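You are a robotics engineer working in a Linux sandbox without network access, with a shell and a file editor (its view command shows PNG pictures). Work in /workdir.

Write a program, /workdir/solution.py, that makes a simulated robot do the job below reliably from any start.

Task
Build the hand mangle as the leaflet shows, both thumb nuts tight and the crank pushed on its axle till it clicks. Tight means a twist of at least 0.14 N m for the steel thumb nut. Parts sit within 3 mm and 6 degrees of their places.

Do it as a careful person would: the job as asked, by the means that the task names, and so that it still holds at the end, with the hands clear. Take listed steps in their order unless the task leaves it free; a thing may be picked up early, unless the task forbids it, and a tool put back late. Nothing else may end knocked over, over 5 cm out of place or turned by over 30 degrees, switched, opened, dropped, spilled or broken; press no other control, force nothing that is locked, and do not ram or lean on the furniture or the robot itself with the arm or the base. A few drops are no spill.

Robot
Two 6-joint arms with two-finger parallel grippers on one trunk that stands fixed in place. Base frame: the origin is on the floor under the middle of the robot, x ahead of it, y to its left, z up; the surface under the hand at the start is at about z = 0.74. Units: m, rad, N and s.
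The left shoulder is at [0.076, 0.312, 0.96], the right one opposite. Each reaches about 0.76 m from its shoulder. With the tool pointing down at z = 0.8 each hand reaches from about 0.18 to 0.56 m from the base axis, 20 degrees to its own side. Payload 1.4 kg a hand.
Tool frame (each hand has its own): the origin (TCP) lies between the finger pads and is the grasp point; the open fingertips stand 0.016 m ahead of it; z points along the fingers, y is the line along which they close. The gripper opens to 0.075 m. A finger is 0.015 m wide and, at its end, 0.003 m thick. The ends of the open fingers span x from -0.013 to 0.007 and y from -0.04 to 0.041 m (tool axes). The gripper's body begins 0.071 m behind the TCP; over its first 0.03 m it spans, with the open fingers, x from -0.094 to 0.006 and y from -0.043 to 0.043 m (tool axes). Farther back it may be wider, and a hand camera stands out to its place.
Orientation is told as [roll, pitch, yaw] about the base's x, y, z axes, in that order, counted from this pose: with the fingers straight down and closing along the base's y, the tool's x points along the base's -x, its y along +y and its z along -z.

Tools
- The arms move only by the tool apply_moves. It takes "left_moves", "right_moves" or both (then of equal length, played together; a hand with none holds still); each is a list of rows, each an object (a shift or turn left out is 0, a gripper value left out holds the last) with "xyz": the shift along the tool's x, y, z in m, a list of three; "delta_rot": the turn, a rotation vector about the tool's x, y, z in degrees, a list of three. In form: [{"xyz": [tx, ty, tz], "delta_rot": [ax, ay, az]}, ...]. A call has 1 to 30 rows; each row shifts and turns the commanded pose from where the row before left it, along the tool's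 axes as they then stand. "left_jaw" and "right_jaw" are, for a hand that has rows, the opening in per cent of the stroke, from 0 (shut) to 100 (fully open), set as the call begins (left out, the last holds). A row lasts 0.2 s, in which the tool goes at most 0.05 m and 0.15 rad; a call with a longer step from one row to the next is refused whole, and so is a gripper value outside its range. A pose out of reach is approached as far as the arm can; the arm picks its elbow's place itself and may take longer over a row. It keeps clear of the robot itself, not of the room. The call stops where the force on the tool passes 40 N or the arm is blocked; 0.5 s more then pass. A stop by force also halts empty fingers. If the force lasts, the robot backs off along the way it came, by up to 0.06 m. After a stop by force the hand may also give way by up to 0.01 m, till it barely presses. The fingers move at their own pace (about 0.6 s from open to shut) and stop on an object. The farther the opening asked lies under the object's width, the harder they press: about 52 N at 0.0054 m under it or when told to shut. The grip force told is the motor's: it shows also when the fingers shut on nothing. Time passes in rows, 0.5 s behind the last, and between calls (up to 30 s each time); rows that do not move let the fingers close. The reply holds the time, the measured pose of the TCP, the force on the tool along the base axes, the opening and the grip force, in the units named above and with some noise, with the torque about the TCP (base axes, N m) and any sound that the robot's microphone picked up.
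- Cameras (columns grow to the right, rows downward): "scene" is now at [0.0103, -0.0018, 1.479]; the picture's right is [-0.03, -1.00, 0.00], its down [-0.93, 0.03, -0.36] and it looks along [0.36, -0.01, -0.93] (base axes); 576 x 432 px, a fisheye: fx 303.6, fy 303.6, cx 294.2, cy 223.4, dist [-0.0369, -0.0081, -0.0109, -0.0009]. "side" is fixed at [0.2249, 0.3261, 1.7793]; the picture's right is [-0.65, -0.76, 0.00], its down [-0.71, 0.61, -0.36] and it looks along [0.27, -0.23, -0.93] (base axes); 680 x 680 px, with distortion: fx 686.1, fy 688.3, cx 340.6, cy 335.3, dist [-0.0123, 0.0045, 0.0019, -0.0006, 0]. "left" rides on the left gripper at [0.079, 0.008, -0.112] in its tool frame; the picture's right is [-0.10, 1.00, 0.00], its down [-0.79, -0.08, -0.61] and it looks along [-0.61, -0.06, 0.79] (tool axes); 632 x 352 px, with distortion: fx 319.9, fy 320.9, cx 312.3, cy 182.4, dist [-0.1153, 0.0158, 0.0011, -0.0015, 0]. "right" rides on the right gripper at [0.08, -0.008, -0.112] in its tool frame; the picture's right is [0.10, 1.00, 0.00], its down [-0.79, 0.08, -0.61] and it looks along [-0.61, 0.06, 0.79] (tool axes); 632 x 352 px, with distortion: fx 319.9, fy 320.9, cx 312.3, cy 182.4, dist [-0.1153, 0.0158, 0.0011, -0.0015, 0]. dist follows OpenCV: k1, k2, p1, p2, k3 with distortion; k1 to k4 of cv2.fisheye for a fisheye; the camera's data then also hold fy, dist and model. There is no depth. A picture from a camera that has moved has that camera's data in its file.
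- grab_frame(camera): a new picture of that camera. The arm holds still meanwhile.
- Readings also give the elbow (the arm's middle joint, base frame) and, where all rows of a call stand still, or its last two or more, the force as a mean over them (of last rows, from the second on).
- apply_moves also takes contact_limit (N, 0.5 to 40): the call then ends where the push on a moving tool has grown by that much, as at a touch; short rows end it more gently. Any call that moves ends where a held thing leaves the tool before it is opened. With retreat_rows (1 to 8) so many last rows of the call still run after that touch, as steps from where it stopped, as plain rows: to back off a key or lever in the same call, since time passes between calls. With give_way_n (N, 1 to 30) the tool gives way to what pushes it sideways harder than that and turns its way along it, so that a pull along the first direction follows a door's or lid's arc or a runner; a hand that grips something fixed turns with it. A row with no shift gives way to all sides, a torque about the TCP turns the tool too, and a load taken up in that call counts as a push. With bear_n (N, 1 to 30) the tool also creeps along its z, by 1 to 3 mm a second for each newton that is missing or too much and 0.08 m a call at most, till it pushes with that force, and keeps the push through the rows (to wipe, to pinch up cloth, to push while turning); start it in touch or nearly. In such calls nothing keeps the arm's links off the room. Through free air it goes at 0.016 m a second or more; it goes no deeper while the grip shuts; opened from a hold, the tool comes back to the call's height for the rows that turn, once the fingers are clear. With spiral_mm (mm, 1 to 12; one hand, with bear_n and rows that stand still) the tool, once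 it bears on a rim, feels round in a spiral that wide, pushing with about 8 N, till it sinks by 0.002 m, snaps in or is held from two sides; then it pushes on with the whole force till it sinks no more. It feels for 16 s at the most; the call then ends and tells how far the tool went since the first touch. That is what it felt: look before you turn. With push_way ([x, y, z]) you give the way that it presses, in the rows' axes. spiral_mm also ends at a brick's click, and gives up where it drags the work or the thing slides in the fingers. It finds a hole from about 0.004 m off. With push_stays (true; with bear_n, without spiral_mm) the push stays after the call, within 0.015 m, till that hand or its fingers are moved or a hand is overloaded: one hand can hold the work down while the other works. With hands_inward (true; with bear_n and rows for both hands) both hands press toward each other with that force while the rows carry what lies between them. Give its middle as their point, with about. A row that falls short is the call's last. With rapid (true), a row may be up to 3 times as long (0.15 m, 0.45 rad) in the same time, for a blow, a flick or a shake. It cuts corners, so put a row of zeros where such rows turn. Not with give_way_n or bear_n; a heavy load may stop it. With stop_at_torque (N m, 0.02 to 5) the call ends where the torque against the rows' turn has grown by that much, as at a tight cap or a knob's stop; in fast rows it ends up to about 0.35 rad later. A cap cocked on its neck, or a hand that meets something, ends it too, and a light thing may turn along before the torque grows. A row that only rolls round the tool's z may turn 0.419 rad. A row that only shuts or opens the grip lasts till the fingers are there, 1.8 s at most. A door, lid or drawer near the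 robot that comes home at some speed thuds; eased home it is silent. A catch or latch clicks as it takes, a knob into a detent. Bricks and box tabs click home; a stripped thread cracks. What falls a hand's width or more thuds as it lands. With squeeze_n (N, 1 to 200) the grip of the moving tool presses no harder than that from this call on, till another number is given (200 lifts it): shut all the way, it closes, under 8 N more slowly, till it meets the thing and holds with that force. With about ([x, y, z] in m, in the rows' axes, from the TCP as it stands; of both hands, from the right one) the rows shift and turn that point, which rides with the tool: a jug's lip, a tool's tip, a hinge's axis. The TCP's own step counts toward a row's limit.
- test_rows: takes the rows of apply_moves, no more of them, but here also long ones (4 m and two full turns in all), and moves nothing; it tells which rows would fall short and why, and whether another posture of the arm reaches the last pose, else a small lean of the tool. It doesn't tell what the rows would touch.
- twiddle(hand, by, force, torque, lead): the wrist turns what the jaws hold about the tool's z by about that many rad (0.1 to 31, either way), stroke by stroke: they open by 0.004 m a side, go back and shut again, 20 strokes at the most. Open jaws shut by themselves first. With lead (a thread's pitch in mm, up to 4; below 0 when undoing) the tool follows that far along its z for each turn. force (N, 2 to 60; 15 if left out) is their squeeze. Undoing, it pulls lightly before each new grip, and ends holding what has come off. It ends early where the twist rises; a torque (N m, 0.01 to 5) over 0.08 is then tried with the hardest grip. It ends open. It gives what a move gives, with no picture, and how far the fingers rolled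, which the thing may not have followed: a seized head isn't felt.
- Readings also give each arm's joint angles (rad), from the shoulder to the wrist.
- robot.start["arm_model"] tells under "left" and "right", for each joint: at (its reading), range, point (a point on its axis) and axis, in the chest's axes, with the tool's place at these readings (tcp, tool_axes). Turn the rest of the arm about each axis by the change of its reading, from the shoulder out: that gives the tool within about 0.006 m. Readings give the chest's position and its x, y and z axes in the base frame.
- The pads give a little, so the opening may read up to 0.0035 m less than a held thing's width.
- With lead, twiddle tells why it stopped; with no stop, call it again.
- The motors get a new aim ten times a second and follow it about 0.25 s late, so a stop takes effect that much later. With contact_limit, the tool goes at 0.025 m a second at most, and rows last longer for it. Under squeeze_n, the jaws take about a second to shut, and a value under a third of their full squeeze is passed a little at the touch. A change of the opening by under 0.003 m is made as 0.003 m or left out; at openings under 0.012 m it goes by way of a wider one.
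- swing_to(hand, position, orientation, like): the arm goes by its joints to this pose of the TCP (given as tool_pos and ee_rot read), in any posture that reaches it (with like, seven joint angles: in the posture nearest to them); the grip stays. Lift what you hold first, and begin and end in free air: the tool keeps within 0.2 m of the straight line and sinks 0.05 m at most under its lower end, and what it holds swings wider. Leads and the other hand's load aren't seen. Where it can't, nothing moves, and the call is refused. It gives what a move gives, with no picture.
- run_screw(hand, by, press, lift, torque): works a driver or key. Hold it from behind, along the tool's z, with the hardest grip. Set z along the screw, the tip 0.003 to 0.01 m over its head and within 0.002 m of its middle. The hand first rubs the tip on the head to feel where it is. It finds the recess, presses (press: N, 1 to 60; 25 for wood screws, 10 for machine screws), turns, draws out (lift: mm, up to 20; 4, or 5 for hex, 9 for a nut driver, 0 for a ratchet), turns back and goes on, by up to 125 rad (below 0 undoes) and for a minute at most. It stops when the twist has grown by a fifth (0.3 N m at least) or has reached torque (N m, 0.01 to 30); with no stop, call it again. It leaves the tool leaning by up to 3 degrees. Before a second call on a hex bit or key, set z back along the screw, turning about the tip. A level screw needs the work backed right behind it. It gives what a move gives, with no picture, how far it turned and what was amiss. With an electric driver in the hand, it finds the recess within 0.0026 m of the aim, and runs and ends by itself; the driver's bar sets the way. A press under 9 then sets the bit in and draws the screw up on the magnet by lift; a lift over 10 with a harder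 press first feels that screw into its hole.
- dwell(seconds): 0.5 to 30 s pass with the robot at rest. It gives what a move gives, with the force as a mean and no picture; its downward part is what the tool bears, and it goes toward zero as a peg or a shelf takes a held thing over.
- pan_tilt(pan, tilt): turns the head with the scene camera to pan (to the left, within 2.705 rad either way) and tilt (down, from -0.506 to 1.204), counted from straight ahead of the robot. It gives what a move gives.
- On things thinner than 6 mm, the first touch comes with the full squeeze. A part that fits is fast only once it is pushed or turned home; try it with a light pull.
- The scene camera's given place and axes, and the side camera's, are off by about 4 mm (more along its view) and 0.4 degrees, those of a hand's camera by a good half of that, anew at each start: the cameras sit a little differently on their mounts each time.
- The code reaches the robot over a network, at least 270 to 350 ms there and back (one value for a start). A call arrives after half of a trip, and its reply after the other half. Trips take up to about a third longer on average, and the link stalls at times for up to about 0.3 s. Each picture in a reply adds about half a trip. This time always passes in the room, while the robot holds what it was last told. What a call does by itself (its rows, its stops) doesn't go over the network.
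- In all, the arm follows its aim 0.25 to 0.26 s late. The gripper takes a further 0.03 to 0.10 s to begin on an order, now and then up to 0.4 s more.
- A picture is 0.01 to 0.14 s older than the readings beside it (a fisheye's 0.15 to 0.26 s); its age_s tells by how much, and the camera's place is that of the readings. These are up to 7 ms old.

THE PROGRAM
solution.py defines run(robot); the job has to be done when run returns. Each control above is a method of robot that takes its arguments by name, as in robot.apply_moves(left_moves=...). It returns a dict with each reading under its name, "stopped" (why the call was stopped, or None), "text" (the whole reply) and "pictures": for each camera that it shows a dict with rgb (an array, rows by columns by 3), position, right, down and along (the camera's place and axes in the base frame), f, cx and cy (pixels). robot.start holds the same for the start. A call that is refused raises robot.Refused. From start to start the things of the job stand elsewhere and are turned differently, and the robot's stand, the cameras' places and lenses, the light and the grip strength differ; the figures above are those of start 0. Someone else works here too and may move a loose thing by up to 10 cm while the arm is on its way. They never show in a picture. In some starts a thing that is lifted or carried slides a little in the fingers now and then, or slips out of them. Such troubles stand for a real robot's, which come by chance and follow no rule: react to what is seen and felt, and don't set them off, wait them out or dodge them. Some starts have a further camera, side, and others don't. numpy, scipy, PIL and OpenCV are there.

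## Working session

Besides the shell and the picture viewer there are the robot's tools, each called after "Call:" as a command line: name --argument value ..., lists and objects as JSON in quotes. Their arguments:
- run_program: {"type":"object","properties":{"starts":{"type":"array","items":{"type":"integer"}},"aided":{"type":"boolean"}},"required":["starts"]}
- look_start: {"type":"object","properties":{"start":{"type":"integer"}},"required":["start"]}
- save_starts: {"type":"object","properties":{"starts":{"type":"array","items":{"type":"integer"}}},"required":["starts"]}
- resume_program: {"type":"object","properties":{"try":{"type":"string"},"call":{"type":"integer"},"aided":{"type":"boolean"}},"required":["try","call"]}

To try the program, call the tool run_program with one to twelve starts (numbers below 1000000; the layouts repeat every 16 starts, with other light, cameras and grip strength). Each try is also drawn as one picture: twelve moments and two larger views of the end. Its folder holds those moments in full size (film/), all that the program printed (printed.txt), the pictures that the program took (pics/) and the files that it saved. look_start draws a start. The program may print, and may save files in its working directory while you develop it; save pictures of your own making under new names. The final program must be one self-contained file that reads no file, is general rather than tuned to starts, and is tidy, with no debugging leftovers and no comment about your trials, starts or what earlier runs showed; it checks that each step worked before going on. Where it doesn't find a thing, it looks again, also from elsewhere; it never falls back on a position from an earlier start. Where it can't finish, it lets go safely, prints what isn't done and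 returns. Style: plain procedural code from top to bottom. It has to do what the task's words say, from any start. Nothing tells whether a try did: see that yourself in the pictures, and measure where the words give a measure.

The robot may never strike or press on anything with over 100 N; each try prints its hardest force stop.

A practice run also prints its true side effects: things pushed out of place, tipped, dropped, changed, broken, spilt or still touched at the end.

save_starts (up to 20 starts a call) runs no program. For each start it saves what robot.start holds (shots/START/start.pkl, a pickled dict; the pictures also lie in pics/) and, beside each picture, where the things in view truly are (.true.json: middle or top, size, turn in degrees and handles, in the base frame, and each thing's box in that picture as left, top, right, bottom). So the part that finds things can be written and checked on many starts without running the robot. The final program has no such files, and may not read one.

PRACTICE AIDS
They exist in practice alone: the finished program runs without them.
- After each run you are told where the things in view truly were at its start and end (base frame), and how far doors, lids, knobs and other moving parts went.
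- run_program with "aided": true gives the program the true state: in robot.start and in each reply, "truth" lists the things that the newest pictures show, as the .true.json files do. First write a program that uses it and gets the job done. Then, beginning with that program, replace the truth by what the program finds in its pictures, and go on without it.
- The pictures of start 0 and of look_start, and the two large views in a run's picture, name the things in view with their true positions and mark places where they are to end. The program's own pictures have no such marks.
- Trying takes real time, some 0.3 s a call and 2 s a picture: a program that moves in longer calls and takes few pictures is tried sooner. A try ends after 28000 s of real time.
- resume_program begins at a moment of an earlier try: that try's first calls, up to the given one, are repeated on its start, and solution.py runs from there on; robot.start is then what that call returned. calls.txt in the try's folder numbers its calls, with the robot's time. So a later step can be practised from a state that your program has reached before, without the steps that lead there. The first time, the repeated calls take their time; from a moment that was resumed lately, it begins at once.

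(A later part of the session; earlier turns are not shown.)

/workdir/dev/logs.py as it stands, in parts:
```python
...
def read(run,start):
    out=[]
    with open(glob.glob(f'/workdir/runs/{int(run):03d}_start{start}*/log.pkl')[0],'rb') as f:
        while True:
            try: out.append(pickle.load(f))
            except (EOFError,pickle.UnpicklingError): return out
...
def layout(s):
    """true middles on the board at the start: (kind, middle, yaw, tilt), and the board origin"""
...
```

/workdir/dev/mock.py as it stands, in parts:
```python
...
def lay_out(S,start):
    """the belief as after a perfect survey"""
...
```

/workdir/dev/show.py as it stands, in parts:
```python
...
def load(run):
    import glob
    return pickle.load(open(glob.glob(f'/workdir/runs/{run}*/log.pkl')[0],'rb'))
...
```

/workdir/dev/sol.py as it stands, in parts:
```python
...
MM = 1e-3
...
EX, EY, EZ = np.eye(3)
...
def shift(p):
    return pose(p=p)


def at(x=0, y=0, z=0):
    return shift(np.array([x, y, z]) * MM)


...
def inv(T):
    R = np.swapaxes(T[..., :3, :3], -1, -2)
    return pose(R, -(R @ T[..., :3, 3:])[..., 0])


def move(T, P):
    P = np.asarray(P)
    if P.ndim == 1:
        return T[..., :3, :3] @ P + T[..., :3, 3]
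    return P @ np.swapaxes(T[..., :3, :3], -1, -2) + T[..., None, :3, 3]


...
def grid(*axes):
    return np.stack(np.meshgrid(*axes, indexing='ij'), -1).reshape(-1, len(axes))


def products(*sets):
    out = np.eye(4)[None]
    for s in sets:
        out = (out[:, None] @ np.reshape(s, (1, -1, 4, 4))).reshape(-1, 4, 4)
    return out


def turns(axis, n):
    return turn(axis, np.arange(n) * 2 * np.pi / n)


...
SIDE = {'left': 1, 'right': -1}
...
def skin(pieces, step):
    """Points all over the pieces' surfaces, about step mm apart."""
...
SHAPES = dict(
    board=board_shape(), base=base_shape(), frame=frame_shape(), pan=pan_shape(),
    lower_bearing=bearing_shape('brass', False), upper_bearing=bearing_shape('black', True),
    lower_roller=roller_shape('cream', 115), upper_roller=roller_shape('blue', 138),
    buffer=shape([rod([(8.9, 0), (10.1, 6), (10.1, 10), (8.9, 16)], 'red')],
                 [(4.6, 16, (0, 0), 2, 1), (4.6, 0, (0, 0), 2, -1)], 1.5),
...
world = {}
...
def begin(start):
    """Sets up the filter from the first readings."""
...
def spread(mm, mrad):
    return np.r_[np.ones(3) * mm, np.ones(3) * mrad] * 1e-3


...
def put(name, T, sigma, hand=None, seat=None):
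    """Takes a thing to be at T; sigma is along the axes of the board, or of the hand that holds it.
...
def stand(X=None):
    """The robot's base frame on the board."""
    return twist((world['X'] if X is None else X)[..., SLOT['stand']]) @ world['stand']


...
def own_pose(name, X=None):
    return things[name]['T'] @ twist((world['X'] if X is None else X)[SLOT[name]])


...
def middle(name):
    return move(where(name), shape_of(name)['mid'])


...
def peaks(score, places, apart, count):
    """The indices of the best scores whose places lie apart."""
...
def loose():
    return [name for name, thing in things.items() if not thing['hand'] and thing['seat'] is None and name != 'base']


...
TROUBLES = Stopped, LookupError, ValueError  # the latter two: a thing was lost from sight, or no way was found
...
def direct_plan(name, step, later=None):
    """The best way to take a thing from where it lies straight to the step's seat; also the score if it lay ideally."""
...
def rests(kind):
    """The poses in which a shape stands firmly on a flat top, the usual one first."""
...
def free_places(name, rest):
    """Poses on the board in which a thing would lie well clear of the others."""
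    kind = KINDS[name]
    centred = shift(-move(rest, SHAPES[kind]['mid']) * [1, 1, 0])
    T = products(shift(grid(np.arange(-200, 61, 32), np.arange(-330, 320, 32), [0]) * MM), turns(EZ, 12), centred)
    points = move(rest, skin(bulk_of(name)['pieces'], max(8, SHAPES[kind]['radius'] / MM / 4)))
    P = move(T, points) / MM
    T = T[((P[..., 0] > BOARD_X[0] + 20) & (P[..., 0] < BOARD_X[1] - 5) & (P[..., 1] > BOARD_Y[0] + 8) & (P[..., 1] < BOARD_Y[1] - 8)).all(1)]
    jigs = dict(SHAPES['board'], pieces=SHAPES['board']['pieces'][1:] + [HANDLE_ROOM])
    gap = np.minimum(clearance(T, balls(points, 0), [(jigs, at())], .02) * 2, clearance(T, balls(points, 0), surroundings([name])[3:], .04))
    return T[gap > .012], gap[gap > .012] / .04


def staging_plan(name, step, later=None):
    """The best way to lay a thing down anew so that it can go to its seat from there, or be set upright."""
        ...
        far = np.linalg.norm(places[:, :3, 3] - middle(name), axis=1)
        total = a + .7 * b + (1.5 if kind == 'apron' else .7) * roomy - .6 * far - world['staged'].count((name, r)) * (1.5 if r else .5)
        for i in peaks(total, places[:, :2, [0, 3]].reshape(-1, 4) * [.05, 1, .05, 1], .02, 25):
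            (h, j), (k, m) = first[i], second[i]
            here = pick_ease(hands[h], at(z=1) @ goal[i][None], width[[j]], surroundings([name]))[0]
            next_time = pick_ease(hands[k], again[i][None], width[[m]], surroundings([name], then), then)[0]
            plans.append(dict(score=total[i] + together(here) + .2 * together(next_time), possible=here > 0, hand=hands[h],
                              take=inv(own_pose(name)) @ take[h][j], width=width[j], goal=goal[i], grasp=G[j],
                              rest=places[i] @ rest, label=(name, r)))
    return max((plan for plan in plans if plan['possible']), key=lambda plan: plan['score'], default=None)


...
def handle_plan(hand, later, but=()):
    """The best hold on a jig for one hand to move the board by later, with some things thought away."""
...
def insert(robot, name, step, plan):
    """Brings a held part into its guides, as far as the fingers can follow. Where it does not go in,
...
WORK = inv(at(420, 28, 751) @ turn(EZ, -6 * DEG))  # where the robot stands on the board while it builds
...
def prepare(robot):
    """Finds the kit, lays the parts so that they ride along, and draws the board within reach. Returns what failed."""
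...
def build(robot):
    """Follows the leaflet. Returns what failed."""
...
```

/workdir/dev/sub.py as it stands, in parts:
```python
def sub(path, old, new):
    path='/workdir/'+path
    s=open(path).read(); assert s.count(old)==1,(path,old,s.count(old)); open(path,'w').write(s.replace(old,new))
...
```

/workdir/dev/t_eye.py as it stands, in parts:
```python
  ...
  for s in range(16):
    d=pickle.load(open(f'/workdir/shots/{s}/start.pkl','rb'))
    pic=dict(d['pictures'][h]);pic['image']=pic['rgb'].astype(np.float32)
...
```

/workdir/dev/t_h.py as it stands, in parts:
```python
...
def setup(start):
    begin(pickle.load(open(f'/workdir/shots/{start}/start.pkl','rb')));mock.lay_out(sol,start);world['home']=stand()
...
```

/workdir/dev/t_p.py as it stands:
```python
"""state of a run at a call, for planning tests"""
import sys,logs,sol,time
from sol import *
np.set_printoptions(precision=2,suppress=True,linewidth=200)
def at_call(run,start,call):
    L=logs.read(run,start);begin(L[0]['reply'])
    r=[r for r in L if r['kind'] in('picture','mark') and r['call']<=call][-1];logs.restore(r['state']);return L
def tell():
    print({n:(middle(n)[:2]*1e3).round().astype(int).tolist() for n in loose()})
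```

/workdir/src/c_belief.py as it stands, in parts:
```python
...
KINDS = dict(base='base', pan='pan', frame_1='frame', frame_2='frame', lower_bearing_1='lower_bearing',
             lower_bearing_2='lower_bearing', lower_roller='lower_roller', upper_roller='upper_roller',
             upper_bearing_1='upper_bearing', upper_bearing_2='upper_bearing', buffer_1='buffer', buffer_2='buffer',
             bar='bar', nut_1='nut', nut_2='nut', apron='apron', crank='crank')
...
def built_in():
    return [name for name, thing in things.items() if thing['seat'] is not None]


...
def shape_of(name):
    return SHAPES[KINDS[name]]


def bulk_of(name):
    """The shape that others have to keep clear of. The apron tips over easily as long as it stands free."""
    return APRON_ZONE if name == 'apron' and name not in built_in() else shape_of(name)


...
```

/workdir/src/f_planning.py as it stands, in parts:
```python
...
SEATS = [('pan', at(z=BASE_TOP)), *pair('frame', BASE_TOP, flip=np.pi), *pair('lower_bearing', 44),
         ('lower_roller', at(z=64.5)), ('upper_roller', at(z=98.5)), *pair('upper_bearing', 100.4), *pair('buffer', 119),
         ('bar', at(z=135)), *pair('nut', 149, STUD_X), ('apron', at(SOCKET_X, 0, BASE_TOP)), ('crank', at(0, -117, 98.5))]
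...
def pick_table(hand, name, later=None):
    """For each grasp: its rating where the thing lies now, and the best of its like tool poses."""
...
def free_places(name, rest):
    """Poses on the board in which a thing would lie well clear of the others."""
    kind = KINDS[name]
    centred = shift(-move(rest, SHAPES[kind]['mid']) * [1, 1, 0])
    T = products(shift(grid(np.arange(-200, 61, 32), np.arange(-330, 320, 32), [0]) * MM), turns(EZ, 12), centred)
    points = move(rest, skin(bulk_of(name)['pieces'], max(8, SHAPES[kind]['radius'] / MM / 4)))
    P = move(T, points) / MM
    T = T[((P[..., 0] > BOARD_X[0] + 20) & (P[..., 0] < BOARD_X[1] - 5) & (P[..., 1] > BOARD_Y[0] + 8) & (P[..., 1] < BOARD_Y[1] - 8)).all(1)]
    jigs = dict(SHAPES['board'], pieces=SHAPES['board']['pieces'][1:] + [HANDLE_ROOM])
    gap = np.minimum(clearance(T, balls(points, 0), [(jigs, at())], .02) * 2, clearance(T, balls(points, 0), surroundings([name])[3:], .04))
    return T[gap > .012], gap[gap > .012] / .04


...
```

```bash
cd /workdir/dev && cat > /tmp/a1.py <<'EOF'
import sys;sys.path.insert(0,'/workdir/dev')
from t_p import *
for s,c,name in ((29,31,'apron'),(29,63,'apron'),(20,59,'pan'),(20,108,'pan'),(19,244,'pan'),(26,41,'apron'),(16,215,'apron'),(21,71,'apron')):
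    at_call(17,s,c);tell()
    t=time.time();pl,ro=free_places(name,rests(KINDS[name])[0]);print(s,c,name,len(pl),'%.1fs'%(time.time()-t),[(p[:2,3]*1e3).round().tolist() for p in pl[:6]])
EOF
cd /workdir && ./mk dev/harness.py dev/x_second.py && python3 /tmp/a1.py; cat dev/t_w.py
```

```text
2885 solution.py
{'frame_1': [-20, 195], 'frame_2': [55, 195], 'lower_roller': [-65, 341], 'upper_roller': [-77, 277], 'bar': [-190, -10]}
29 31 apron 60 0.1s [[-200.0, -298.0], [-200.0, -298.0], [-200.0, -266.0], [-200.0, -266.0], [-200.0, -234.0], [-200.0, -234.0]]
{'frame_1': [-20, 195], 'frame_2': [55, 195], 'lower_roller': [-66, 341], 'upper_roller': [-77, 277], 'bar': [-190, -10], 'pan': [8, -351], 'apron': [0, -255], 'crank': [-138, -240], 'upper_bearing_1': [-169, 151], 'upper_bearing_2': [-159, 223], 'lower_bearing_1': [-114, 19], 'lower_bearing_2': [-131, -48], 'nut_1': [-207, -203], 'nut_2': [-131, -335], 'buffer_1': [-97, -173], 'buffer_2': [-201, -267]}
29 63 apron 0 0.1s []
{'frame_1': [-20, 195], 'frame_2': [55, 195], 'lower_roller': [-66, 341], 'upper_roller': [-77, 277], 'bar': [-190, -10], 'pan': [87, -362], 'apron': [80, -236], 'crank': [-136, -240], 'upper_bearing_1': [-100, 228], 'upper_bearing_2': [-232, 267], 'lower_bearing_1': [-119, 72], 'lower_bearing_2': [-134, 148], 'nut_1': [-53, -158], 'nut_2': [-72, -330], 'buffer_1': [-117, -96], 'buffer_2': [-115, -399]}
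20 59 pan 0 0.1s []
{'frame_1': [-20, 195], 'frame_2': [55, 195], 'lower_roller': [-66, 341], 'upper_roller': [-77, 277], 'bar': [-190, -10], 'pan': [86, -362], 'apron': [80, -236], 'crank': [-136, -240], 'upper_bearing_1': [-100, 228], 'upper_bearing_2': [-232, 267], 'lower_bearing_1': [-119, 72], 'lower_bearing_2': [-134, 148], 'nut_1': [-53, -158], 'nut_2': [-71, -330], 'buffer_1': [-117, -96], 'buffer_2': [-136, -329]}
20 108 pan 0 0.1s []
{'frame_1': [-19, 195], 'frame_2': [55, 195], 'lower_roller': [-65, 341], 'upper_roller': [-76, 277], 'bar': [-190, -10], 'pan': [-35, -371], 'crank': [-137, -240], 'upper_bearing_1': [-123, 219], 'upper_bearing_2': [-107, 47], 'lower_bearing_1': [-233, 303], 'lower_bearing_2': [-60, 184], 'nut_1': [-154, -370], 'nut_2': [-75, -176], 'buffer_1': [-136, 148], 'buffer_2': [-200, -266], 'apron': [-278, 452]}
19 244 pan 4 0.1s [[-40.0, -330.0], [-40.0, -330.0], [-8.0, -330.0], [-8.0, -330.0]]
{'frame_1': [-20, 195], 'frame_2': [55, 195], 'lower_roller': [-65, 340], 'upper_roller': [-76, 275], 'bar': [-190, -10], 'pan': [18, -369], 'apron': [0, -255], 'crank': [-137, -240], 'upper_bearing_1': [-246, -165], 'upper_bearing_2': [-244, 117], 'lower_bearing_1': [-110, -27], 'lower_bearing_2': [-236, 306], 'nut_1': [-151, -349]}
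26 41 apron 10 0.1s [[-136.0, 182.0], [-136.0, 182.0], [-136.0, 182.0], [-136.0, 182.0], [-136.0, 214.0], [-136.0, 214.0]]
{'frame_1': [-20, 195], 'frame_2': [55, 195], 'lower_roller': [-65, 341], 'upper_roller': [-77, 277], 'bar': [-190, -10], 'pan': [-1, -335], 'apron': [0, -255], 'crank': [-137, -240], 'upper_bearing_1': [-154, 213], 'upper_bearing_2': [-226, 161], 'lower_bearing_1': [-71, 163], 'lower_bearing_2': [-247, 40], 'nut_1': [-211, -218], 'buffer_1': [-131, -99], 'buffer_2': [-102, 39]}
16 215 apron 4 0.1s [[-40.0, -170.0], [-40.0, -170.0], [-8.0, -170.0], [-8.0, -170.0]]
{'frame_1': [-20, 195], 'frame_2': [55, 195], 'lower_roller': [-65, 341], 'upper_roller': [-77, 277], 'bar': [-190, -10], 'pan': [62, -361], 'apron': [0, -255], 'crank': [-137, -240], 'upper_bearing_1': [-177, 204], 'upper_bearing_2': [-275, 217], 'lower_bearing_1': [-152, 131], 'lower_bearing_2': [-248, 31], 'nut_1': [-265, -187]}
21 71 apron 6 0.1s [[-136.0, -330.0], [-136.0, -330.0], [-40.0, -170.0], [-40.0, -170.0], [-8.0, -170.0], [-8.0, -170.0]]
"""crops round a true board point in all hand pictures of a run up to a call: t_w.py run start x,y,z lastcall [half]"""
import sys,numpy as np,sol,logs,draw,cv2
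from sol import *
L=logs.read(sys.argv[1],sys.argv[2]);p=np.array(eval(sys.argv[3]))*1e-3;h=int(sys.argv[5]) if len(sys.argv)>5 else 36
a,b=([0]+[int(c) for c in sys.argv[4].split('-')])[-2:]
ims=[]
for r in L:
    if r['kind']=='picture' and r['camera']!='scene' and a<=r['call']<=b:
        logs.restore(r['state']);pic=take_picture(logs.Tape(r),r['camera']);digest(pic)
        C=move(inv(camera(pic)),p)
        if in_picture(pic,C,5):
            u,v=project(pic,C).round().astype(int);im=np.pad(pic['rgb'][...,::-1],((h,h),(h,h),(0,0)))[v:v+2*h,u:u+2*h]
            ims.append(draw.label(cv2.resize(im,(216,216),interpolation=cv2.INTER_CUBIC),f"{r['call']} d{np.linalg.norm(C):.2f}"))
draw.sheet(ims[:18],6)
```

```bash
cd /workdir/dev && cat t_s.py; echo ------; cat t_h.py; echo -----; cat t_mock.py; wc -l mock.py; sed -n 1,200p mock.py
```

```text
from t_h import *
setup(6);later=stand()@inv(WORK)
put('apron',at(-104,-170)@turn(EZ,1),spread(1,1))
cases=[("nut_1",13,np.pi,(-120,100)),("nut_1",12,np.pi,(-150,-150))]
keep={n:(own_pose(n)) for n in things}
for name,step,tip,(x,y) in cases:
 for yaw in (0,1.57,3.5):
  world['staged'].clear()
  put(name,grounded(KINDS[name],at(x,y)@turn(EZ,yaw)@turn(EY,tip)),spread(1,1))
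  out=[]
  for k in range(5):
    t=time.time();p=staging_plan(name,step,later)
    if not p: out.append('none');break
    out.append('%s%.1f up %.1f (%.0fs)'%(p['hand'][0],p['score'],p['rest'][2,2],time.time()-t));world['staged'].append(p['label'])
    put(name,p['rest'],spread(1,1))
    if direct_plan(name,step,later)['score']>.45:break
  print(name,round(tip,1),yaw,out,flush=True)
 put(name,keep[name],spread(1,1))
------
"""feasibility for a board pose: jig parts, seats, handles"""
import sys,time;sys.path.insert(0,'/workdir/dev')
from sol import *
import sol,mock,pickle
np.set_printoptions(precision=2,suppress=True,linewidth=200)
def setup(start):
    begin(pickle.load(open(f'/workdir/shots/{start}/start.pkl','rb')));mock.lay_out(sol,start);world['home']=stand()
if __name__=='__main__':
  for x,y,yaw in eval(sys.argv[1]):
    W=inv(at(x,y,751)@turn(EZ,yaw*DEG));setup(0);later=stand()@inv(W)
    hs=[handle_plan(h,later,[n for n in loose() if not in_jig(n)])['score'] for h in SIDE]
    world['stand']=W;out=[];t=time.time()
    for k,L in dict(lower_bearing=[(-110,100,40),(-120,-60,-70)],upper_bearing=[(-150,200,10),(-120,30,80)],buffer=[(-100,150,0),(-150,-330,0)],nut=[(-70,-180,0),(-200,-300,0)]).items():
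        for i,(a,b,c) in enumerate(L): put(f'{k}_{i+1}',at(a,b)@turn(EZ,c*DEG),spread(1,1))
    for step,(kind,seat) in enumerate(SEATS):
        name=[n for n in KINDS if KINDS[n]==kind and n not in built_in()][0]
        s='%s '%kind[:1+6*('_' in kind)]+'/'.join('%.1f'%max(seat_table(h,name,step)[0].max(),-.1) for h in SIDE)
        if name in JIG_PLACES or name in('crank','pan','apron'):
            p=direct_plan(name,step);s+='(%s %.2f)'%(p['hand'][0],max(p['score'],-1))
        put(name,seat,spread(1,1),seat=seat);out.append(s.replace('-0.1','-'))
    print(x,y,yaw,'handles',np.array(hs),' '.join(out),flush=True)
-----
"""runs solution.py on the mock robot"""
import sys,os,time,importlib.util,mock
os.makedirs('/tmp/mock'+sys.argv[1],exist_ok=True);os.chdir('/tmp/mock'+sys.argv[1]);os.system('rm -f say.txt log.pkl')
spec=importlib.util.spec_from_file_location('S','/workdir/solution.py');S=importlib.util.module_from_spec(spec);spec.loader.exec_module(S)
start=int(sys.argv[1]);robot=mock.Mock(S,start);S.DEV['mock']=True
def find_board(r):
    mock.lay_out(S,start);return True
S.find_board=find_board;S.record=lambda *a,**k:None
for f in ('pick',):
    inner=S.pick
    def pick(r,name,plan): robot.width=plan['width'];return inner(r,name,plan)
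    S.pick=pick
tighten_=S.tighten
def tighten(r,name): robot.width=.024;return tighten_(r,name)
S.tighten=tighten
plan_=S.handle_plan
def handle_plan(*a):
    p=plan_(*a);robot.width=p['width'];return p
S.handle_plan=handle_plan
t=time.time();S.run(robot);print(start,'robot',round(robot.t),'cpu',round(time.time()-t),'pics',robot.pics,len(S.built_in()))
69 mock.py
"""a stand-in robot whose world is the belief itself: arms follow with the usual lag, pictures are drawn from the shapes"""
import pickle,numpy as np,cv2,sys
from scipy.spatial.transform import Rotation
PAINT=dict(brown=(120,95,70),wood=(190,160,105),red=(190,60,45),brass=(150,105,30),black=(35,35,35),steel=(150,155,150),grey=(125,130,125),cream=(235,235,205),blue=(50,85,150),green=(45,85,55),white=(230,230,230))
class Mock:
    class Refused(Exception): pass
    def __init__(s,S,start):
        s.S=S;s.start=pickle.load(open(f'/workdir/shots/{start}/start.pkl','rb'));s.T={h:S.read_tool(s.start,h) for h in S.SIDE}
        s.q={h:S.inverse(h,s.T[h])[0] for h in S.SIDE};s.o={h:.075 for h in S.SIDE};s.t=0;s.width=0;s.heard=None;s.pics=0
    def reply(s):
        S=s.S;r=dict(stopped=None,time=s.t,text='',heard=s.heard);s.heard=None
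        for h in s.T:
            T=S.forward(h,s.q[h]);r[h+'_tool_pos']=T[:3,3];r[h+'_ee_rot']=Rotation.from_matrix((T@S.DOWN)[:3,:3]).as_euler('xyz');r[h+'_opening']=s.o[h]
            r[h+'_contact_force']=r[h+'_torque']=[0,0,0]
        return r
    def follow(s,h):
        S=s.S;a=S.inverse(h,s.T[h])[0];a=a-S.burden(h,a)
        s.q[h]=np.clip(s.q[h],a+S.USUAL_LAG[1],a+S.USUAL_LAG[0])
    def apply_moves(s,**k):
        S=s.S
        for h in S.SIDE:
            assert len(k.get(h+'_moves',[]))<=30
            for row in k.get(h+'_moves',[]):
                x=np.r_[row['xyz'],np.radians(row['delta_rot'])];assert np.linalg.norm(x[:3])<=.05 and np.linalg.norm(x[3:])<=.15,x
                s.T[h]=s.T[h]@S.twist(x);s.follow(h)
            if h+'_jaw' in k: s.o[h]=max(k[h+'_jaw']*.00075,s.width*('squeeze_n' in k))
        s.t+=.9+.2*max(len(k.get(h+'_moves',[])) for h in S.SIDE)
        if 'stop_at_torque' in k:
            s.strokes=getattr(s,'strokes',0)+1
            if s.strokes%11 in (9,10) or s.strokes>22: return dict(s.reply(),stopped='the torque grew')
        if 'left_moves' in k and 'right_moves' in k and 'crank' in S.built_in():
            s.pushes=getattr(s,'pushes',0)+1
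            if s.pushes==3: s.heard='a snap'
        return s.reply()
    def swing_to(s,hand,position,orientation,like):
        s.T[hand]=s.S.pose(Rotation.from_euler('xyz',orientation).as_matrix(),position)@s.S.DOWN;s.follow(hand);s.t+=1.5;return s.reply()
    def twiddle(s,hand,**k):
        s.t+=40;s.o[hand]=.032;return dict(s.reply(),stopped='twist')
    def pan_tilt(s,**k): return s.reply()
    def dwell(s,**k): return s.reply()
    def grab_frame(s,camera):
        S=s.S;s.t+=.5;s.pics+=1
        if camera=='scene': return s.start
        pic=S.imagined(camera,S.tool(camera));pic['opening']=s.o[camera];pic['view']=pic['view']@S.twist(S.world['X'][S.SLOT[camera,'eye']])
        a=np.full((704,1264,3),PAINT['wood'],np.uint8);faces=[]
        for name,(body,M) in S.bodies(pic).items():
            for n,c in enumerate(body['pieces']):
                F=S.move(M,c['faces'].reshape(-1,3)).reshape(-1,3,3)
                if F[...,2].min()<.01 and not(name=='board' and n==0): continue
                N=S.unit(np.cross(F[:,1]-F[:,0],F[:,2]-F[:,0]));N*=np.sign(((F[:,0]-S.move(M,c['mid']))*N).sum(1))[:,None]
                for f,nn in zip(F,N):
                    if nn@f[0]<0: faces.append((9 if name=='board' and n==0 else 8 if name=='base' and n==0 else np.linalg.norm(S.move(M,c['mid']))*.5+.5*np.linalg.norm(f.mean(0)),f,np.array(PAINT[c['colour']])*(.75+.25*nn@pic['up']+.1*nn[0])))
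        for d,f,col in sorted(faces,key=lambda x:-x[0]):
            parts=[f]
            for _ in range(4 if d>=8 else 0): parts=[np.array(t) for p in parts for m in [(p+np.roll(p,1,0))/2] for t in ([p[0],m[0],m[1]],[p[1],m[1],m[2]],[p[2],m[2],m[0]],m)]
            for p in parts:
                if p[:,2].min()>.01 and np.abs(p[:,:2]/p[:,2:]).max()<2.5: cv2.fillConvexPoly(a,np.int32((S.project(pic,p)*2+.5)*16),col.tolist(),cv2.LINE_8,4)
        R=S.forward(camera,s.q[camera])@S.arms[camera]['eye']
        return dict(pictures={camera:dict(s.start['pictures'][camera],rgb=cv2.resize(a,(632,352),interpolation=cv2.INTER_AREA),position=R[:3,3],right=R[:3,0],down=R[:3,1],along=R[:3,2])})
def lay_out(S,start):
    """the belief as after a perfect survey"""
    import logs
    L,o=logs.layout(start);S.world['stand']=S.inv(S.shift(o));S.forget('stand',S.spread(.5,1));S.put('base',S.at(),S.spread(.01,.01))
    for n,T in S.JIG_PLACES.items(): S.put(n,T,S.spread(1,5)*S.ON_FLAT)
    for kind,p,yaw,tilt in L:
        n=[n for n in S.KINDS if S.KINDS[n]==kind and n not in S.things]
        if not n: continue
        R=S.turn(S.EZ,np.radians(yaw+90*('bearing' in kind or kind in('pan','apron'))))@S.turn(S.EY,np.radians(tilt))
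        S.put(n[0],S.shift(p)@R@S.shift(-S.SHAPES[kind]['mid']),S.spread(1,5)*S.ON_FLAT)
```

```bash
cd /workdir && python3 - <<'EOF'
import sys;sys.path.insert(0,'dev')
from sub import *
sub('src/f_planning.py','''    T = products(shift(grid(np.arange(-200, 61, 32), np.arange(-330, 320, 32), [0]) * MM), turns(EZ, 12), centred)
''','''    step, count = (32, 12) if SHAPES[kind]['radius'] < .03 else (12, 24)
    T = products(shift(grid(np.arange(-200, 69, step), np.arange(-346, 320, step), [0]) * MM), turns(EZ, count), centred)
''')
sub('src/f_planning.py','''    return T[gap > .012], gap[gap > .012] / .04
''','''    some = np.flatnonzero(gap > .009)
    if count > 12 and len(some):
        some = some[peaks(gap[some], np.c_[T[some, :2, 3], T[some, :2, 0] * .04], .015, 400)]
    return T[some], gap[some] / .04
''')
EOF
./mk dev/harness.py dev/x_second.py && python3 /tmp/a1.py | grep -v frame_1
cat > dev/t_plan.py <<'EOF'
"""planning only: all stagings and steps by teleport, from the true layouts"""
import sys,time;sys.path.insert(0,'/workdir/dev')
import sol,mock,pickle
from sol import *
np.set_printoptions(precision=0,suppress=True,linewidth=200)
out=[]
def restage(robot,name,step,later=None):
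    p=staging_plan(name,step,later)
    if not p: out.append(name+'!NOPLACE');return False
    put(name,p['rest'],spread(1,5));world['staged'].append(p['label']);out.append('%s>%d,%d(%.1f)'%(name.replace('_bearing',''),*(middle(name)[:2]*1e3),p['score']));return True
def pick(robot,name,plan): out.append('[%s %.1f]'%(name.replace('_bearing',''),plan['score'])) if plan['score']<.45 else None;return True
def release(robot,name,step,plan):
    T=plan['goal']@inv(plan['grasp']);put(name,T,spread(1,5),seat=inv(own_pose('base'))@T);return True
def drag(robot,goal,tol):
    hs=[handle_plan(h,stand()@inv(goal))['score'] for h in SIDE];out.append('DRAG %.1f %.1f'%tuple(hs))
    world['stand']=goal;return True
def tighten(robot,name): world['tight'].add(name);return True
def press(robot): world['clicks']=1;return True
def doubt(name): out.append(name+'!DOUBT')
yes=lambda *a,**k:True
class R: Refused=ZeroDivisionError
for k,v in dict(restage=restage,pick=pick,insert=yes,release=release,drag_board=drag,make_room=yes,start_thread=yes,tighten=tighten,press_crank=press,play=yes,survey=yes,find_board=yes,check_below=yes,doubt=doubt,clear_away=yes,TROUBLES=(ZeroDivisionError,)).items(): setattr(sol,k,v)
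for s in map(int,sys.argv[1:]):
    out.clear();t=time.time()
    begin(pickle.load(open(f'/workdir/shots/{s}/start.pkl','rb')));mock.lay_out(sol,s)
    f=prepare(R) or build(R);drag(R,at(x=8)@world['home'],0)
    print(s,'%.0fs'%(time.time()-t),f,' '.join(out),flush=True)
EOF
cd dev && (timeout 560 python3 t_plan.py 0 1 2 3 4 5 6 7 > /tmp/p1.txt 2>&1 & timeout 560 python3 t_plan.py 13 8 9 10 11 12 14 15 > /tmp/p2.txt 2>&1; wait); cat /tmp/p1.txt /tmp/p2.txt
```

```text
2889 solution.py
29 31 apron 152 1.1s [[-200.0, -298.0], [-200.0, -298.0], [-200.0, -274.0], [-200.0, -274.0], [-200.0, -250.0], [-200.0, -250.0]]
29 63 apron 6 1.5s [[4.0, -178.0], [4.0, -178.0], [-104.0, 158.0], [-104.0, 158.0], [-116.0, 122.0], [-116.0, 122.0]]
20 59 pan 3 0.9s [[-116.0, -106.0], [-80.0, -322.0], [-116.0, -82.0]]
20 108 pan 2 1.0s [[-116.0, -106.0], [-116.0, -82.0]]
19 244 pan 26 1.0s [[-20.0, -346.0], [-20.0, -346.0], [4.0, -346.0], [4.0, -346.0], [-44.0, -334.0], [-44.0, -334.0]]
26 41 apron 39 1.4s [[-140.0, 194.0], [-140.0, 194.0], [-32.0, -178.0], [-32.0, -178.0], [4.0, -178.0], [4.0, -178.0]]
16 215 apron 11 1.5s [[-32.0, -178.0], [-32.0, -178.0], [4.0, -178.0], [4.0, -178.0], [-80.0, -166.0], [-80.0, -166.0]]
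21 71 apron 40 1.3s [[-140.0, -346.0], [-140.0, -346.0], [4.0, -178.0], [4.0, -178.0], [-32.0, -178.0], [-32.0, -178.0]]
0 43s putting in the buffer failed; the steps after it are not done apron>-128,-106(6.4) lower_2>-200,-282(5.7) lower_2>-200,-282(6.7) nut_2>-136,-346(6.1) nut_2>-136,-346(6.8) buffer_2!NOPLACE buffer_2!NOPLACE DRAG 1.3 1.3 upper_1>-200,166(6.6) buffer_2!NOPLACE buffer_2!DOUBT buffer_2!NOPLACE buffer_2!DOUBT buffer_2!NOPLACE buffer_2!DOUBT buffer_2!NOPLACE buffer_2!DOUBT buffer_2!NOPLACE buffer_2!DOUBT buffer_2!NOPLACE buffer_2!DOUBT buffer_2!NOPLACE buffer_2!DOUBT buffer_2!NOPLACE buffer_2!DOUBT buffer_2!NOPLACE buffer_2!DOUBT buffer_2!NOPLACE buffer_2!DOUBT DRAG 1.3 1.3
1 25s None apron>-116,-70(6.7) upper_2>-40,-186(6.7) lower_1>-200,-250(5.9) lower_1>-200,-250(6.4) buffer_2>56,-186(6.3) DRAG 1.3 1.3 DRAG 1.3 1.3
2 48s None pan!NOPLACE apron>-116,-94(6.7) upper_1>-40,-186(6.5) upper_2>-136,-346(6.5) lower_1>-200,198(6.7) nut_2>-40,-314(5.7) buffer_2>-72,-346(6.6) pan>-140,158(5.4) DRAG 1.3 1.3 [pan 0.3] lower_2>-104,198(6.6) nut_1>24,-346(5.2) nut_2>-72,-346(5.4) nut_2>-72,-346(4.0) nut_2>-200,-58(3.9) nut_2>-200,70(3.3) nut_2>-200,102(2.5) nut_2>-136,70(6.2) nut_1>-8,-346(6.8) DRAG 1.3 1.3
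3 21s None apron>-116,-70(6.6) buffer_1>-168,166(6.8) buffer_2>-200,-282(6.7) DRAG 1.3 1.3 DRAG 1.3 1.3
4 33s None lower_1>-200,-282(6.0) lower_1>-72,-346(6.7) nut_2>-200,-282(6.3) nut_2>-168,-346(5.5) buffer_2>-200,-282(6.7) DRAG 1.3 1.3 pan>-116,-106(5.0) upper_1>-200,262(6.8) nut_2>-72,-346(6.4) DRAG 1.3 1.3
5 34s None apron>-116,-94(6.7) upper_2>-104,198(6.4) lower_2>-200,-282(5.8) lower_2>-104,-346(6.6) nut_1>-200,-250(5.6) nut_1>-40,-186(6.8) nut_2>-200,-250(5.2) nut_2>-200,-250(6.2) nut_2>24,-186(6.8) buffer_1>-200,-250(6.6) DRAG 1.3 1.3 DRAG 1.3 1.3
6 34s None apron>-140,-166(6.4) lower_2>-200,166(5.6) nut_1>-200,-314(5.4) nut_1>-200,-314(6.4) nut_1>-8,-186(6.8) buffer_1>-200,-282(6.4) DRAG 1.3 1.3 lower_2>-200,166(5.1) buffer_1>-8,-346(5.3) nut_1>-136,-90(6.4) DRAG 1.3 1.3
7 22s None apron>-140,218(6.2) upper_2>24,-186(6.6) nut_1>-136,-346(6.9) DRAG 1.3 1.3 DRAG 1.3 1.3
13 24s None apron>-128,170(6.5) upper_2>-40,-186(6.3) buffer_1>-200,-282(6.7) DRAG 1.3 1.3 nut_2>-168,-122(6.9) DRAG 1.3 1.3
8 31s None upper_2>-104,198(6.5) lower_1>-200,230(6.4) lower_2>-136,134(6.2) nut_1>-136,-154(6.5) buffer_2>-200,-282(6.7) DRAG 1.3 1.3 upper_1>-200,166(6.7) nut_2>-104,-346(6.7) DRAG 1.3 1.3
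9 31s None apron>-116,146(6.5) upper_1>-200,198(6.4) upper_2>-40,-186(6.4) lower_bearing_2!NOPLACE nut_2>-200,-346(6.3) nut_2>-168,-346(5.6) buffer_2>-200,-282(6.5) lower_bearing_2!NOPLACE DRAG 1.3 1.3 lower_2>-136,-154(5.9) nut_2>-72,-346(6.4) DRAG 1.3 1.3
10 34s None apron>-140,194(7.1) upper_1>-40,-186(6.5) upper_2>56,-186(6.6) nut_1>-72,-314(5.8) buffer_1>-200,-282(5.2) buffer_1>-200,-282(6.2) buffer_2>-136,134(6.5) DRAG 1.3 1.3 lower_2>-104,102(4.2) nut_1>-136,-122(6.3) DRAG 1.3 1.3
11 26s None apron>-152,158(6.5) upper_1>-40,-186(6.4) lower_2>-168,-282(6.3) nut_1>56,-186(6.3) buffer_2>-136,-26(6.4) DRAG 1.3 1.3 DRAG 1.3 1.3
12 45s None pan>4,-346(6.1) apron>-116,-94(6.7) upper_1>-104,198(6.5) upper_2>-40,-186(6.6) lower_1>-200,-282(5.7) lower_1>-200,-282(6.6) nut_1>24,-186(6.7) buffer_2>-200,-346(5.2) buffer_2>-200,-186(5.7) DRAG 1.3 1.3 nut_1>56,-186(5.3) nut_1>56,-186(4.0) nut_1>-200,-58(3.9) nut_1>-200,70(3.3) nut_1>-200,102(2.5) nut_1>-136,70(6.2) DRAG 1.3 1.3
14 36s None upper_2>-168,198(6.7) lower_1>-104,198(6.5) nut_1>-200,-282(6.0) nut_1>-168,-346(5.5) buffer_2>-200,-282(6.7) DRAG 1.3 1.3 upper_1>-200,294(6.6) upper_2>-168,230(5.7) nut_1>-168,-122(6.3) DRAG 1.3 1.3
15 37s None apron>-140,182(7.0) upper_2>-40,-186(6.5) lower_1>-200,-282(6.0) lower_1>-200,-282(6.4) lower_1>-168,-282(6.2) lower_2>56,-186(6.4) nut_1>-136,-154(6.5) buffer_2>-200,-186(5.5) buffer_2>-200,-186(5.0) DRAG 1.3 1.3 nut_2>-104,-346(6.7) DRAG 1.3 1.3
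```

```bash
cd /workdir/dev && cat > /tmp/a2.py <<'EOF'
import sys;sys.path.insert(0,'/workdir/dev')
import logs,numpy as np
np.set_printoptions(precision=0,suppress=True,linewidth=200)
for s in range(16):
    L,o=logs.layout(s)
    print(s,o[:2]*1e3,' '.join(f"{k[:3]}({p[0]*1e3:.0f},{p[1]*1e3:.0f},{p[2]*1e3:.0f} y{y:.0f} t{t:.0f})" for k,p,y,t in L if t>3 or k in('pan','apron')))
import sol
from sol import *
np.set_printoptions(precision=2)
print([ (R[2,:3],R[2,3]*1e3) for R in rests('nut')])
EOF
python3 /tmp/a2.py
```

```text
0 [595.  70.] pan(0,-335,9 y0 t0) low(-65,341,17 y-90 t90) upp(-76,277,17 y-90 t90) apr(0,-255,28 y0 t0) nut(-131,-396,0 y-114 t53) cra(-137,-240,12 y-90 t90)
1 [595. -30.] pan(0,-335,9 y0 t0) low(-262,119,5 y104 t42) low(-65,341,17 y-90 t90) upp(-76,277,17 y-90 t90) apr(-3,-203,28 y163 t0) cra(-137,-240,12 y-90 t90)
2 [595. -30.] pan(94,-350,9 y-26 t0) low(-261,173,4 y-99 t40) upp(-266,-13,7 y8 t29) upp(-263,-62,8 y53 t34) low(-65,341,17 y-90 t90) upp(-76,277,17 y-90 t90) apr(0,-255,28 y0 t0) nut(-267,-280,1 y94 t90) cra(-137,-240,12 y-90 t90)
3 [545.  20.] pan(-34,-371,9 y99 t0) buf(-279,-169,-3 y68 t180) low(-65,341,17 y-90 t90) upp(-76,277,17 y-90 t90) apr(97,-312,28 y41 t0) cra(-137,-240,12 y-90 t90)
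4 [545. -30.] pan(86,-362,9 y-172 t0) low(-261,87,4 y144 t39) low(-65,341,17 y-90 t90) upp(-76,277,17 y-90 t90) apr(79,-236,28 y89 t0) cra(-137,-240,12 y-90 t90)
5 [545.  20.] pan(62,-363,9 y1 t0) low(-65,341,17 y-90 t90) upp(-76,277,17 y-90 t90) apr(0,-255,28 y0 t0) nut(-261,-124,0 y-155 t54) nut(-266,-187,1 y-88 t90) cra(-137,-240,12 y-90 t90)
6 [595. -80.] pan(47,-374,9 y-147 t0) low(-65,341,17 y-90 t90) upp(-76,277,17 y-90 t90) apr(-8,-210,28 y-9 t0) nut(-188,-400,1 y180 t90) cra(-137,-240,12 y-90 t90)
7 [545.  20.] pan(0,-335,9 y0 t0) low(-65,341,17 y-90 t90) upp(-76,277,17 y-90 t90) apr(0,-255,28 y0 t0) cra(-137,-240,12 y-90 t90)
8 [595.  70.] pan(-39,-364,9 y-158 t0) upp(-263,262,8 y-124 t34) low(-65,341,17 y-90 t90) upp(-76,277,17 y-90 t90) apr(29,-195,28 y-23 t0) cra(-137,-240,12 y-90 t90)
9 [545.  20.] pan(-31,-335,9 y-4 t0) upp(-259,160,8 y-90 t50) low(-65,341,17 y-90 t90) upp(-76,277,17 y-90 t90) apr(0,-255,28 y0 t0) cra(-137,-240,12 y-90 t90)
10 [545.  20.] pan(20,-367,9 y35 t0) buf(-265,-91,-2 y97 t82) low(-65,341,17 y-90 t90) upp(-76,277,17 y-90 t90) apr(0,-255,28 y0 t0) nut(-263,-286,0 y52 t45) cra(-137,-240,12 y-90 t90)
11 [545. -30.] pan(3,-375,9 y-76 t0) upp(-269,173,7 y-133 t29) low(-65,341,17 y-90 t90) upp(-76,277,17 y-90 t90) apr(0,-255,28 y0 t0) nut(-264,-293,0 y100 t45) cra(-137,-240,12 y-90 t90)
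12 [595.  70.] pan(42,-377,9 y-125 t0) upp(-264,56,8 y-142 t34) buf(-172,-400,-2 y-162 t82) low(-65,341,17 y-90 t90) upp(-76,277,17 y-90 t90) apr(0,-255,28 y0 t0) cra(-137,-240,12 y-90 t90)
13 [545.  70.] pan(10,-349,9 y-166 t0) upp(-263,46,8 y148 t34) low(-65,341,17 y-90 t90) upp(-76,277,17 y-90 t90) apr(0,-255,28 y0 t0) cra(-137,-240,12 y-90 t90)
14 [595. -30.] pan(67,-354,9 y-160 t0) low(-269,117,3 y39 t27) upp(-262,262,8 y-102 t34) low(-65,341,17 y-90 t90) upp(-76,277,17 y-90 t90) apr(-13,-184,28 y5 t0) nut(-265,-119,0 y119 t45) cra(-137,-240,12 y-90 t90)
15 [545.  20.] pan(0,-335,9 y0 t0) low(-260,269,5 y-153 t44) buf(-271,-287,-2 y61 t98) low(-65,341,17 y-90 t90) upp(-76,277,17 y-90 t90) apr(0,-255,28 y0 t0) cra(-137,-240,12 y-90 t90)
[(array([0., 0., 1.]), np.float64(0.0)), (array([-0.71,  0.  ,  0.71]), np.float64(4.2426406871192865)), (array([-1.,  0.,  0.]), np.float64(11.999999999999998)), (array([-0.,  0., -1.]), np.float64(17.0))]
```

```bash
cd /workdir/dev && cat > /tmp/a3.py <<'EOF'
import sys;sys.path.insert(0,'/workdir/dev')
from t_h import *
for s in (0,9,2,12):
    setup(s);print(s,{n:((middle(n)*1e3).round().astype(int).tolist(),round(float(own_pose(n)[2,2]),1)) for n in loose() if shape_of(n)['radius']<.03})
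EOF
python3 /tmp/a3.py; sed -i "s/middle(name)\[:2\]\*1e3),p\['score'\]))/middle(name)[:2]*1e3),p['score'])+'r%d'%p['label'][1]*(p['label'][1]>0))/" t_plan.py; python3 t_plan.py 12
```

```text
0 {'lower_bearing_1': ([-71, 163, 9], 1.0), 'upper_bearing_1': ([-226, 161, 14], 1.0), 'buffer_1': ([-102, 39, 8], 1.0), 'lower_bearing_2': ([-247, 40, 9], 1.0), 'upper_bearing_2': ([-154, 213, 14], 1.0), 'buffer_2': ([-131, -99, 8], 1.0), 'nut_1': ([-211, -218, 8], 1.0), 'nut_2': ([-131, -396, 0], 0.6)}
9 {'lower_bearing_1': ([-235, 285, 9], 1.0), 'upper_bearing_1': ([-259, 160, 8], 0.6), 'buffer_1': ([-116, 35, 8], 1.0), 'lower_bearing_2': ([-61, 189, 9], 1.0), 'upper_bearing_2': ([-249, 235, 14], 1.0), 'buffer_2': ([-266, -117, -3], 1.0), 'nut_1': ([-112, -101, 8], 1.0), 'nut_2': ([-266, -372, -3], 1.0)}
2 {'lower_bearing_1': ([-261, 173, 4], 0.8), 'upper_bearing_1': ([-266, -13, 7], 0.9), 'buffer_1': ([-118, 111, 8], 1.0), 'lower_bearing_2': ([-240, 253, 9], 1.0), 'upper_bearing_2': ([-263, -62, 8], 0.8), 'buffer_2': ([-59, -384, 8], 1.0), 'nut_1': ([-190, -312, 8], 1.0), 'nut_2': ([-267, -280, 1], 0.0)}
12 {'lower_bearing_1': ([-246, 190, 9], 1.0), 'upper_bearing_1': ([-264, 56, 8], 0.8), 'buffer_1': ([-133, 96, 8], 1.0), 'lower_bearing_2': ([-198, 179, 9], 1.0), 'upper_bearing_2': ([-249, -59, 14], 1.0), 'buffer_2': ([-172, -400, -2], 0.1), 'nut_1': ([-213, -345, 8], 1.0), 'nut_2': ([-143, -348, 8], 1.0)}
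12 45s None pan>4,-346(6.1) apron>-116,-94(6.7) upper_1>-104,198(6.5) upper_2>-40,-186(6.6) lower_1>-200,-282(5.7)r1 lower_1>-200,-282(6.6) nut_1>24,-186(6.7) buffer_2>-200,-346(5.2)r1 buffer_2>-200,-186(5.7) DRAG 1.3 1.3 nut_1>56,-186(5.3)r2 nut_1>56,-186(4.0)r2 nut_1>-200,-58(3.9)r1 nut_1>-200,70(3.3)r1 nut_1>-200,102(2.5)r2 nut_1>-136,70(6.2) DRAG 1.3 1.3
```

```bash
cd /workdir && grep -n "def free_places" -A 20 src/f_planning.py && python3 - <<'EOF'
import sys;sys.path.insert(0,'dev')
from sub import *
sub('src/f_planning.py','''    points = move(rest, skin(bulk_of(name)['pieces'], max(8, SHAPES[kind]['radius'] / MM / 4)))
    P = move(T, points) / MM
''','''    points = move(rest, skin(bulk_of(name)['pieces'], 4)) * [1, 1, 0]
    points = points[peaks(np.linalg.norm(points - points.mean(0), axis=1), points, .007, 250)] + 6.5 * MM * EZ  # its footprint
    P = move(T, points) / MM
''')
EOF
./mk dev/harness.py dev/x_second.py && python3 /tmp/a1.py | grep -v frame_1 | cut -c1-150
cat > /tmp/a4.py <<'EOF'
import sys;sys.path.insert(0,'/workdir/dev')
from t_h import *
setup(12);world['stand']=WORK
for step,(kind,seat) in enumerate(SEATS[:12]):
    name=[n for n in KINDS if KINDS[n]==kind and n not in built_in()][0];put(name,seat,spread(1,1),seat=seat)
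put('apron',at(-116,-94),spread(1,1))
for xy in ((24,-186),(56,-186),(-40,-186),(-8,-346)):
    put('nut_1',at(*xy),spread(1,1))
    for h in SIDE:
        sc,T=pick_table(h,'nut_1');print(xy,h,(sc>0).sum(),sc.max().round(2),[round(np.degrees(np.arccos(-t[2,2]))) for t in T[sc>.2]][:20])
    p=staging_plan('nut_1',12);print(p and (p['label'],p['hand'],p['score'],p['rest'][:3,3]))
EOF
python3 /tmp/a4.py
```

```text
197:def free_places(name, rest):
198-    """Poses on the board in which a thing would lie well clear of the others."""
199-    kind = KINDS[name]
200-    centred = shift(-move(rest, SHAPES[kind]['mid']) * [1, 1, 0])
201-    step, count = (32, 12) if SHAPES[kind]['radius'] < .03 else (12, 24)
202-    T = products(shift(grid(np.arange(-200, 69, step), np.arange(-346, 320, step), [0]) * MM), turns(EZ, count), centred)
203-    points = move(rest, skin(bulk_of(name)['pieces'], max(8, SHAPES[kind]['radius'] / MM / 4)))
204-    P = move(T, points) / MM
205-    T = T[((P[..., 0] > BOARD_X[0] + 20) & (P[..., 0] < BOARD_X[1] - 5) & (P[..., 1] > BOARD_Y[0] + 8) & (P[..., 1] < BOARD_Y[1] - 8)).all(1)]
206-    jigs = dict(SHAPES['board'], pieces=SHAPES['board']['pieces'][1:] + [HANDLE_ROOM])
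207-    gap = np.minimum(clearance(T, balls(points, 0), [(jigs, at())], .02) * 2, clearance(T, balls(points, 0), surroundings([name])[3:], .04))
208-    some = np.flatnonzero(gap > .009)
209-    if count > 12 and len(some):
210-        some = some[peaks(gap[some], np.c_[T[some, :2, 3], T[some, :2, 0] * .04], .015, 400)]
211-    return T[some], gap[some] / .04
212-
213-
214-def staging_plan(name, step, later=None):
215-    """The best way to lay a thing down anew so that it can go to its seat from there, or be set upright."""
216-    kind = KINDS[name]
217-    G, width, dislike = grasps(kind)
2890 solution.py
29 31 apron 152 2.2s [[-200.0, -298.0], [-200.0, -298.0], [-200.0, -274.0], [-200.0, -274.0], [-200.0, -250.0], [-200.0, -250.0]]
29 63 apron 6 2.7s [[4.0, -178.0], [4.0, -178.0], [-104.0, 170.0], [-104.0, 170.0], [-116.0, 122.0], [-116.0, 122.0]]
20 59 pan 0 3.8s []
20 108 pan 0 3.6s []
19 244 pan 14 2.9s [[-8.0, -346.0], [-8.0, -346.0], [-32.0, -346.0], [-32.0, -346.0], [-20.0, -322.0], [-20.0, -322.0]]
26 41 apron 32 2.1s [[-140.0, 194.0], [-140.0, 194.0], [-32.0, -178.0], [-32.0, -178.0], [-8.0, -178.0], [-8.0, -178.0]]
16 215 apron 10 2.3s [[-32.0, -178.0], [-32.0, -178.0], [4.0, -178.0], [4.0, -178.0], [-56.0, -178.0], [-56.0, -178.0]]
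21 71 apron 38 1.9s [[-140.0, -346.0], [-140.0, -346.0], [4.0, -178.0], [4.0, -178.0], [-32.0, -178.0], [-32.0, -178.0]]
(24, -186) left 2 0.03 []
(24, -186) right 52 1.0 [20, 10, 10, 0, 0, 10, 10, 20, 50, 40, 40, 30, 30, 20, 20, 10, 10, 0, 0, 10]
(('nut_1', 2), 'right', np.float64(5.310109078707077), array([ 0.05, -0.18,  0.01]))
(56, -186) left 4 0.1 []
(56, -186) right 52 1.0 [20, 10, 10, 0, 0, 10, 10, 20, 50, 40, 40, 30, 30, 20, 20, 10, 10, 0, 0, 10]
(('nut_1', 2), 'right', np.float64(5.320861555444871), array([ 0.05, -0.18,  0.01]))
(-40, -186) left 16 1.0 [40, 30, 20, 20, 30, 40, 40, 30, 20, 20, 30, 40]
(-40, -186) right 50 1.0 [20, 10, 10, 0, 0, 10, 10, 20, 50, 40, 30, 30, 20, 20, 10, 10, 0, 0, 10, 10]
(('nut_1', 2), 'right', np.float64(5.272612165813207), array([ 0.05, -0.18,  0.01]))
(-8, -346) left 2 0.05 []
(-8, -346) right 54 1.0 [20, 10, 10, 0, 0, 10, 10, 20, 60, 50, 40, 30, 30, 20, 20, 10, 10, 0, 0, 10]
(('nut_1', 2), 'right', np.float64(5.214604566225362), array([-0.08, -0.35,  0.01]))
```

```bash
cd /workdir && cat > /tmp/a5.py <<'EOF'
exec(open('/tmp/a4.py').read().split('for xy')[0])
import inspect
src=inspect.getsource(staging_plan).replace("    return max((plan","    world['plans']=plans;world['dbg']=(onwards,setting,taking)\n    return max((plan").replace("label=(name, r))","label=(name, r),dbg=(total[i],a[i],b[i],here,next_time,hands[k]))")
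exec(src,sol.__dict__)
put('nut_1',at(24,-186),spread(1,1))
p=sol.staging_plan('nut_1',12)
print([n for n in loose()],world['dbg'][0].max((1,2)),world['dbg'][1].max(1))
for r in range(4):
    for q in sorted([q for q in world['plans'] if q['label'][1]==r],key=lambda q:-q['score'])[:4]: print(r,q['hand'],round(q['score'],2),(q['rest'][:3,3]*1e3).round(),np.array(q['dbg'][:5]),q['dbg'][5])
print(direct_plan('nut_1',12)['score'],direct_plan('nut_1',12)['ideal'])
EOF
python3 /tmp/a5.py
```

```text
['apron', 'nut_1', 'nut_2', 'crank'] [ 1.21  0.51 -0.64 -3.  ] [ 0.87 -1.  ]
0 right 4.72 [-200. -154.    0.] [ 5.24  2.79  2.69  0.4  -1.32] left
0 right 4.72 [-200. -154.    0.] [ 5.24  2.79  2.69  0.4  -1.32] left
0 right 4.72 [-200. -122.    0.] [ 5.23  2.79  2.69  0.4  -1.32] left
0 right 4.08 [-200.  -90.    0.] [ 5.24  2.8   2.69  0.04 -1.94] left
1 right 4.86 [-133.   43.    4.] [ 4.68  2.76  1.98  0.93 -0.32] left
1 right 4.67 [-136.   44.    4.] [ 4.68  2.76  1.99  1.   -1.56] left
1 right 4.66 [-139.   43.    4.] [ 4.67  2.75  2.    1.   -1.56] left
1 right 4.66 [-168.   44.    4.] [ 4.67  2.76  1.99  1.   -1.56] left
2 right 5.31 [  52. -179.   12.] [3.76 2.55 0.76 1.   0.91] right
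2 right 4.18 [ -79. -350.   12.] [3.71 2.58 0.79 0.15 0.05] right
2 right 4.13 [  63. -182.   12.] [3.74 2.53 0.77 0.11 0.01] right
2 right 3.12 [ -12. -353.   12.] [ 3.71  2.57  0.78  0.15 -0.06] right
-6.001529517611928 1.2116615037522214
```

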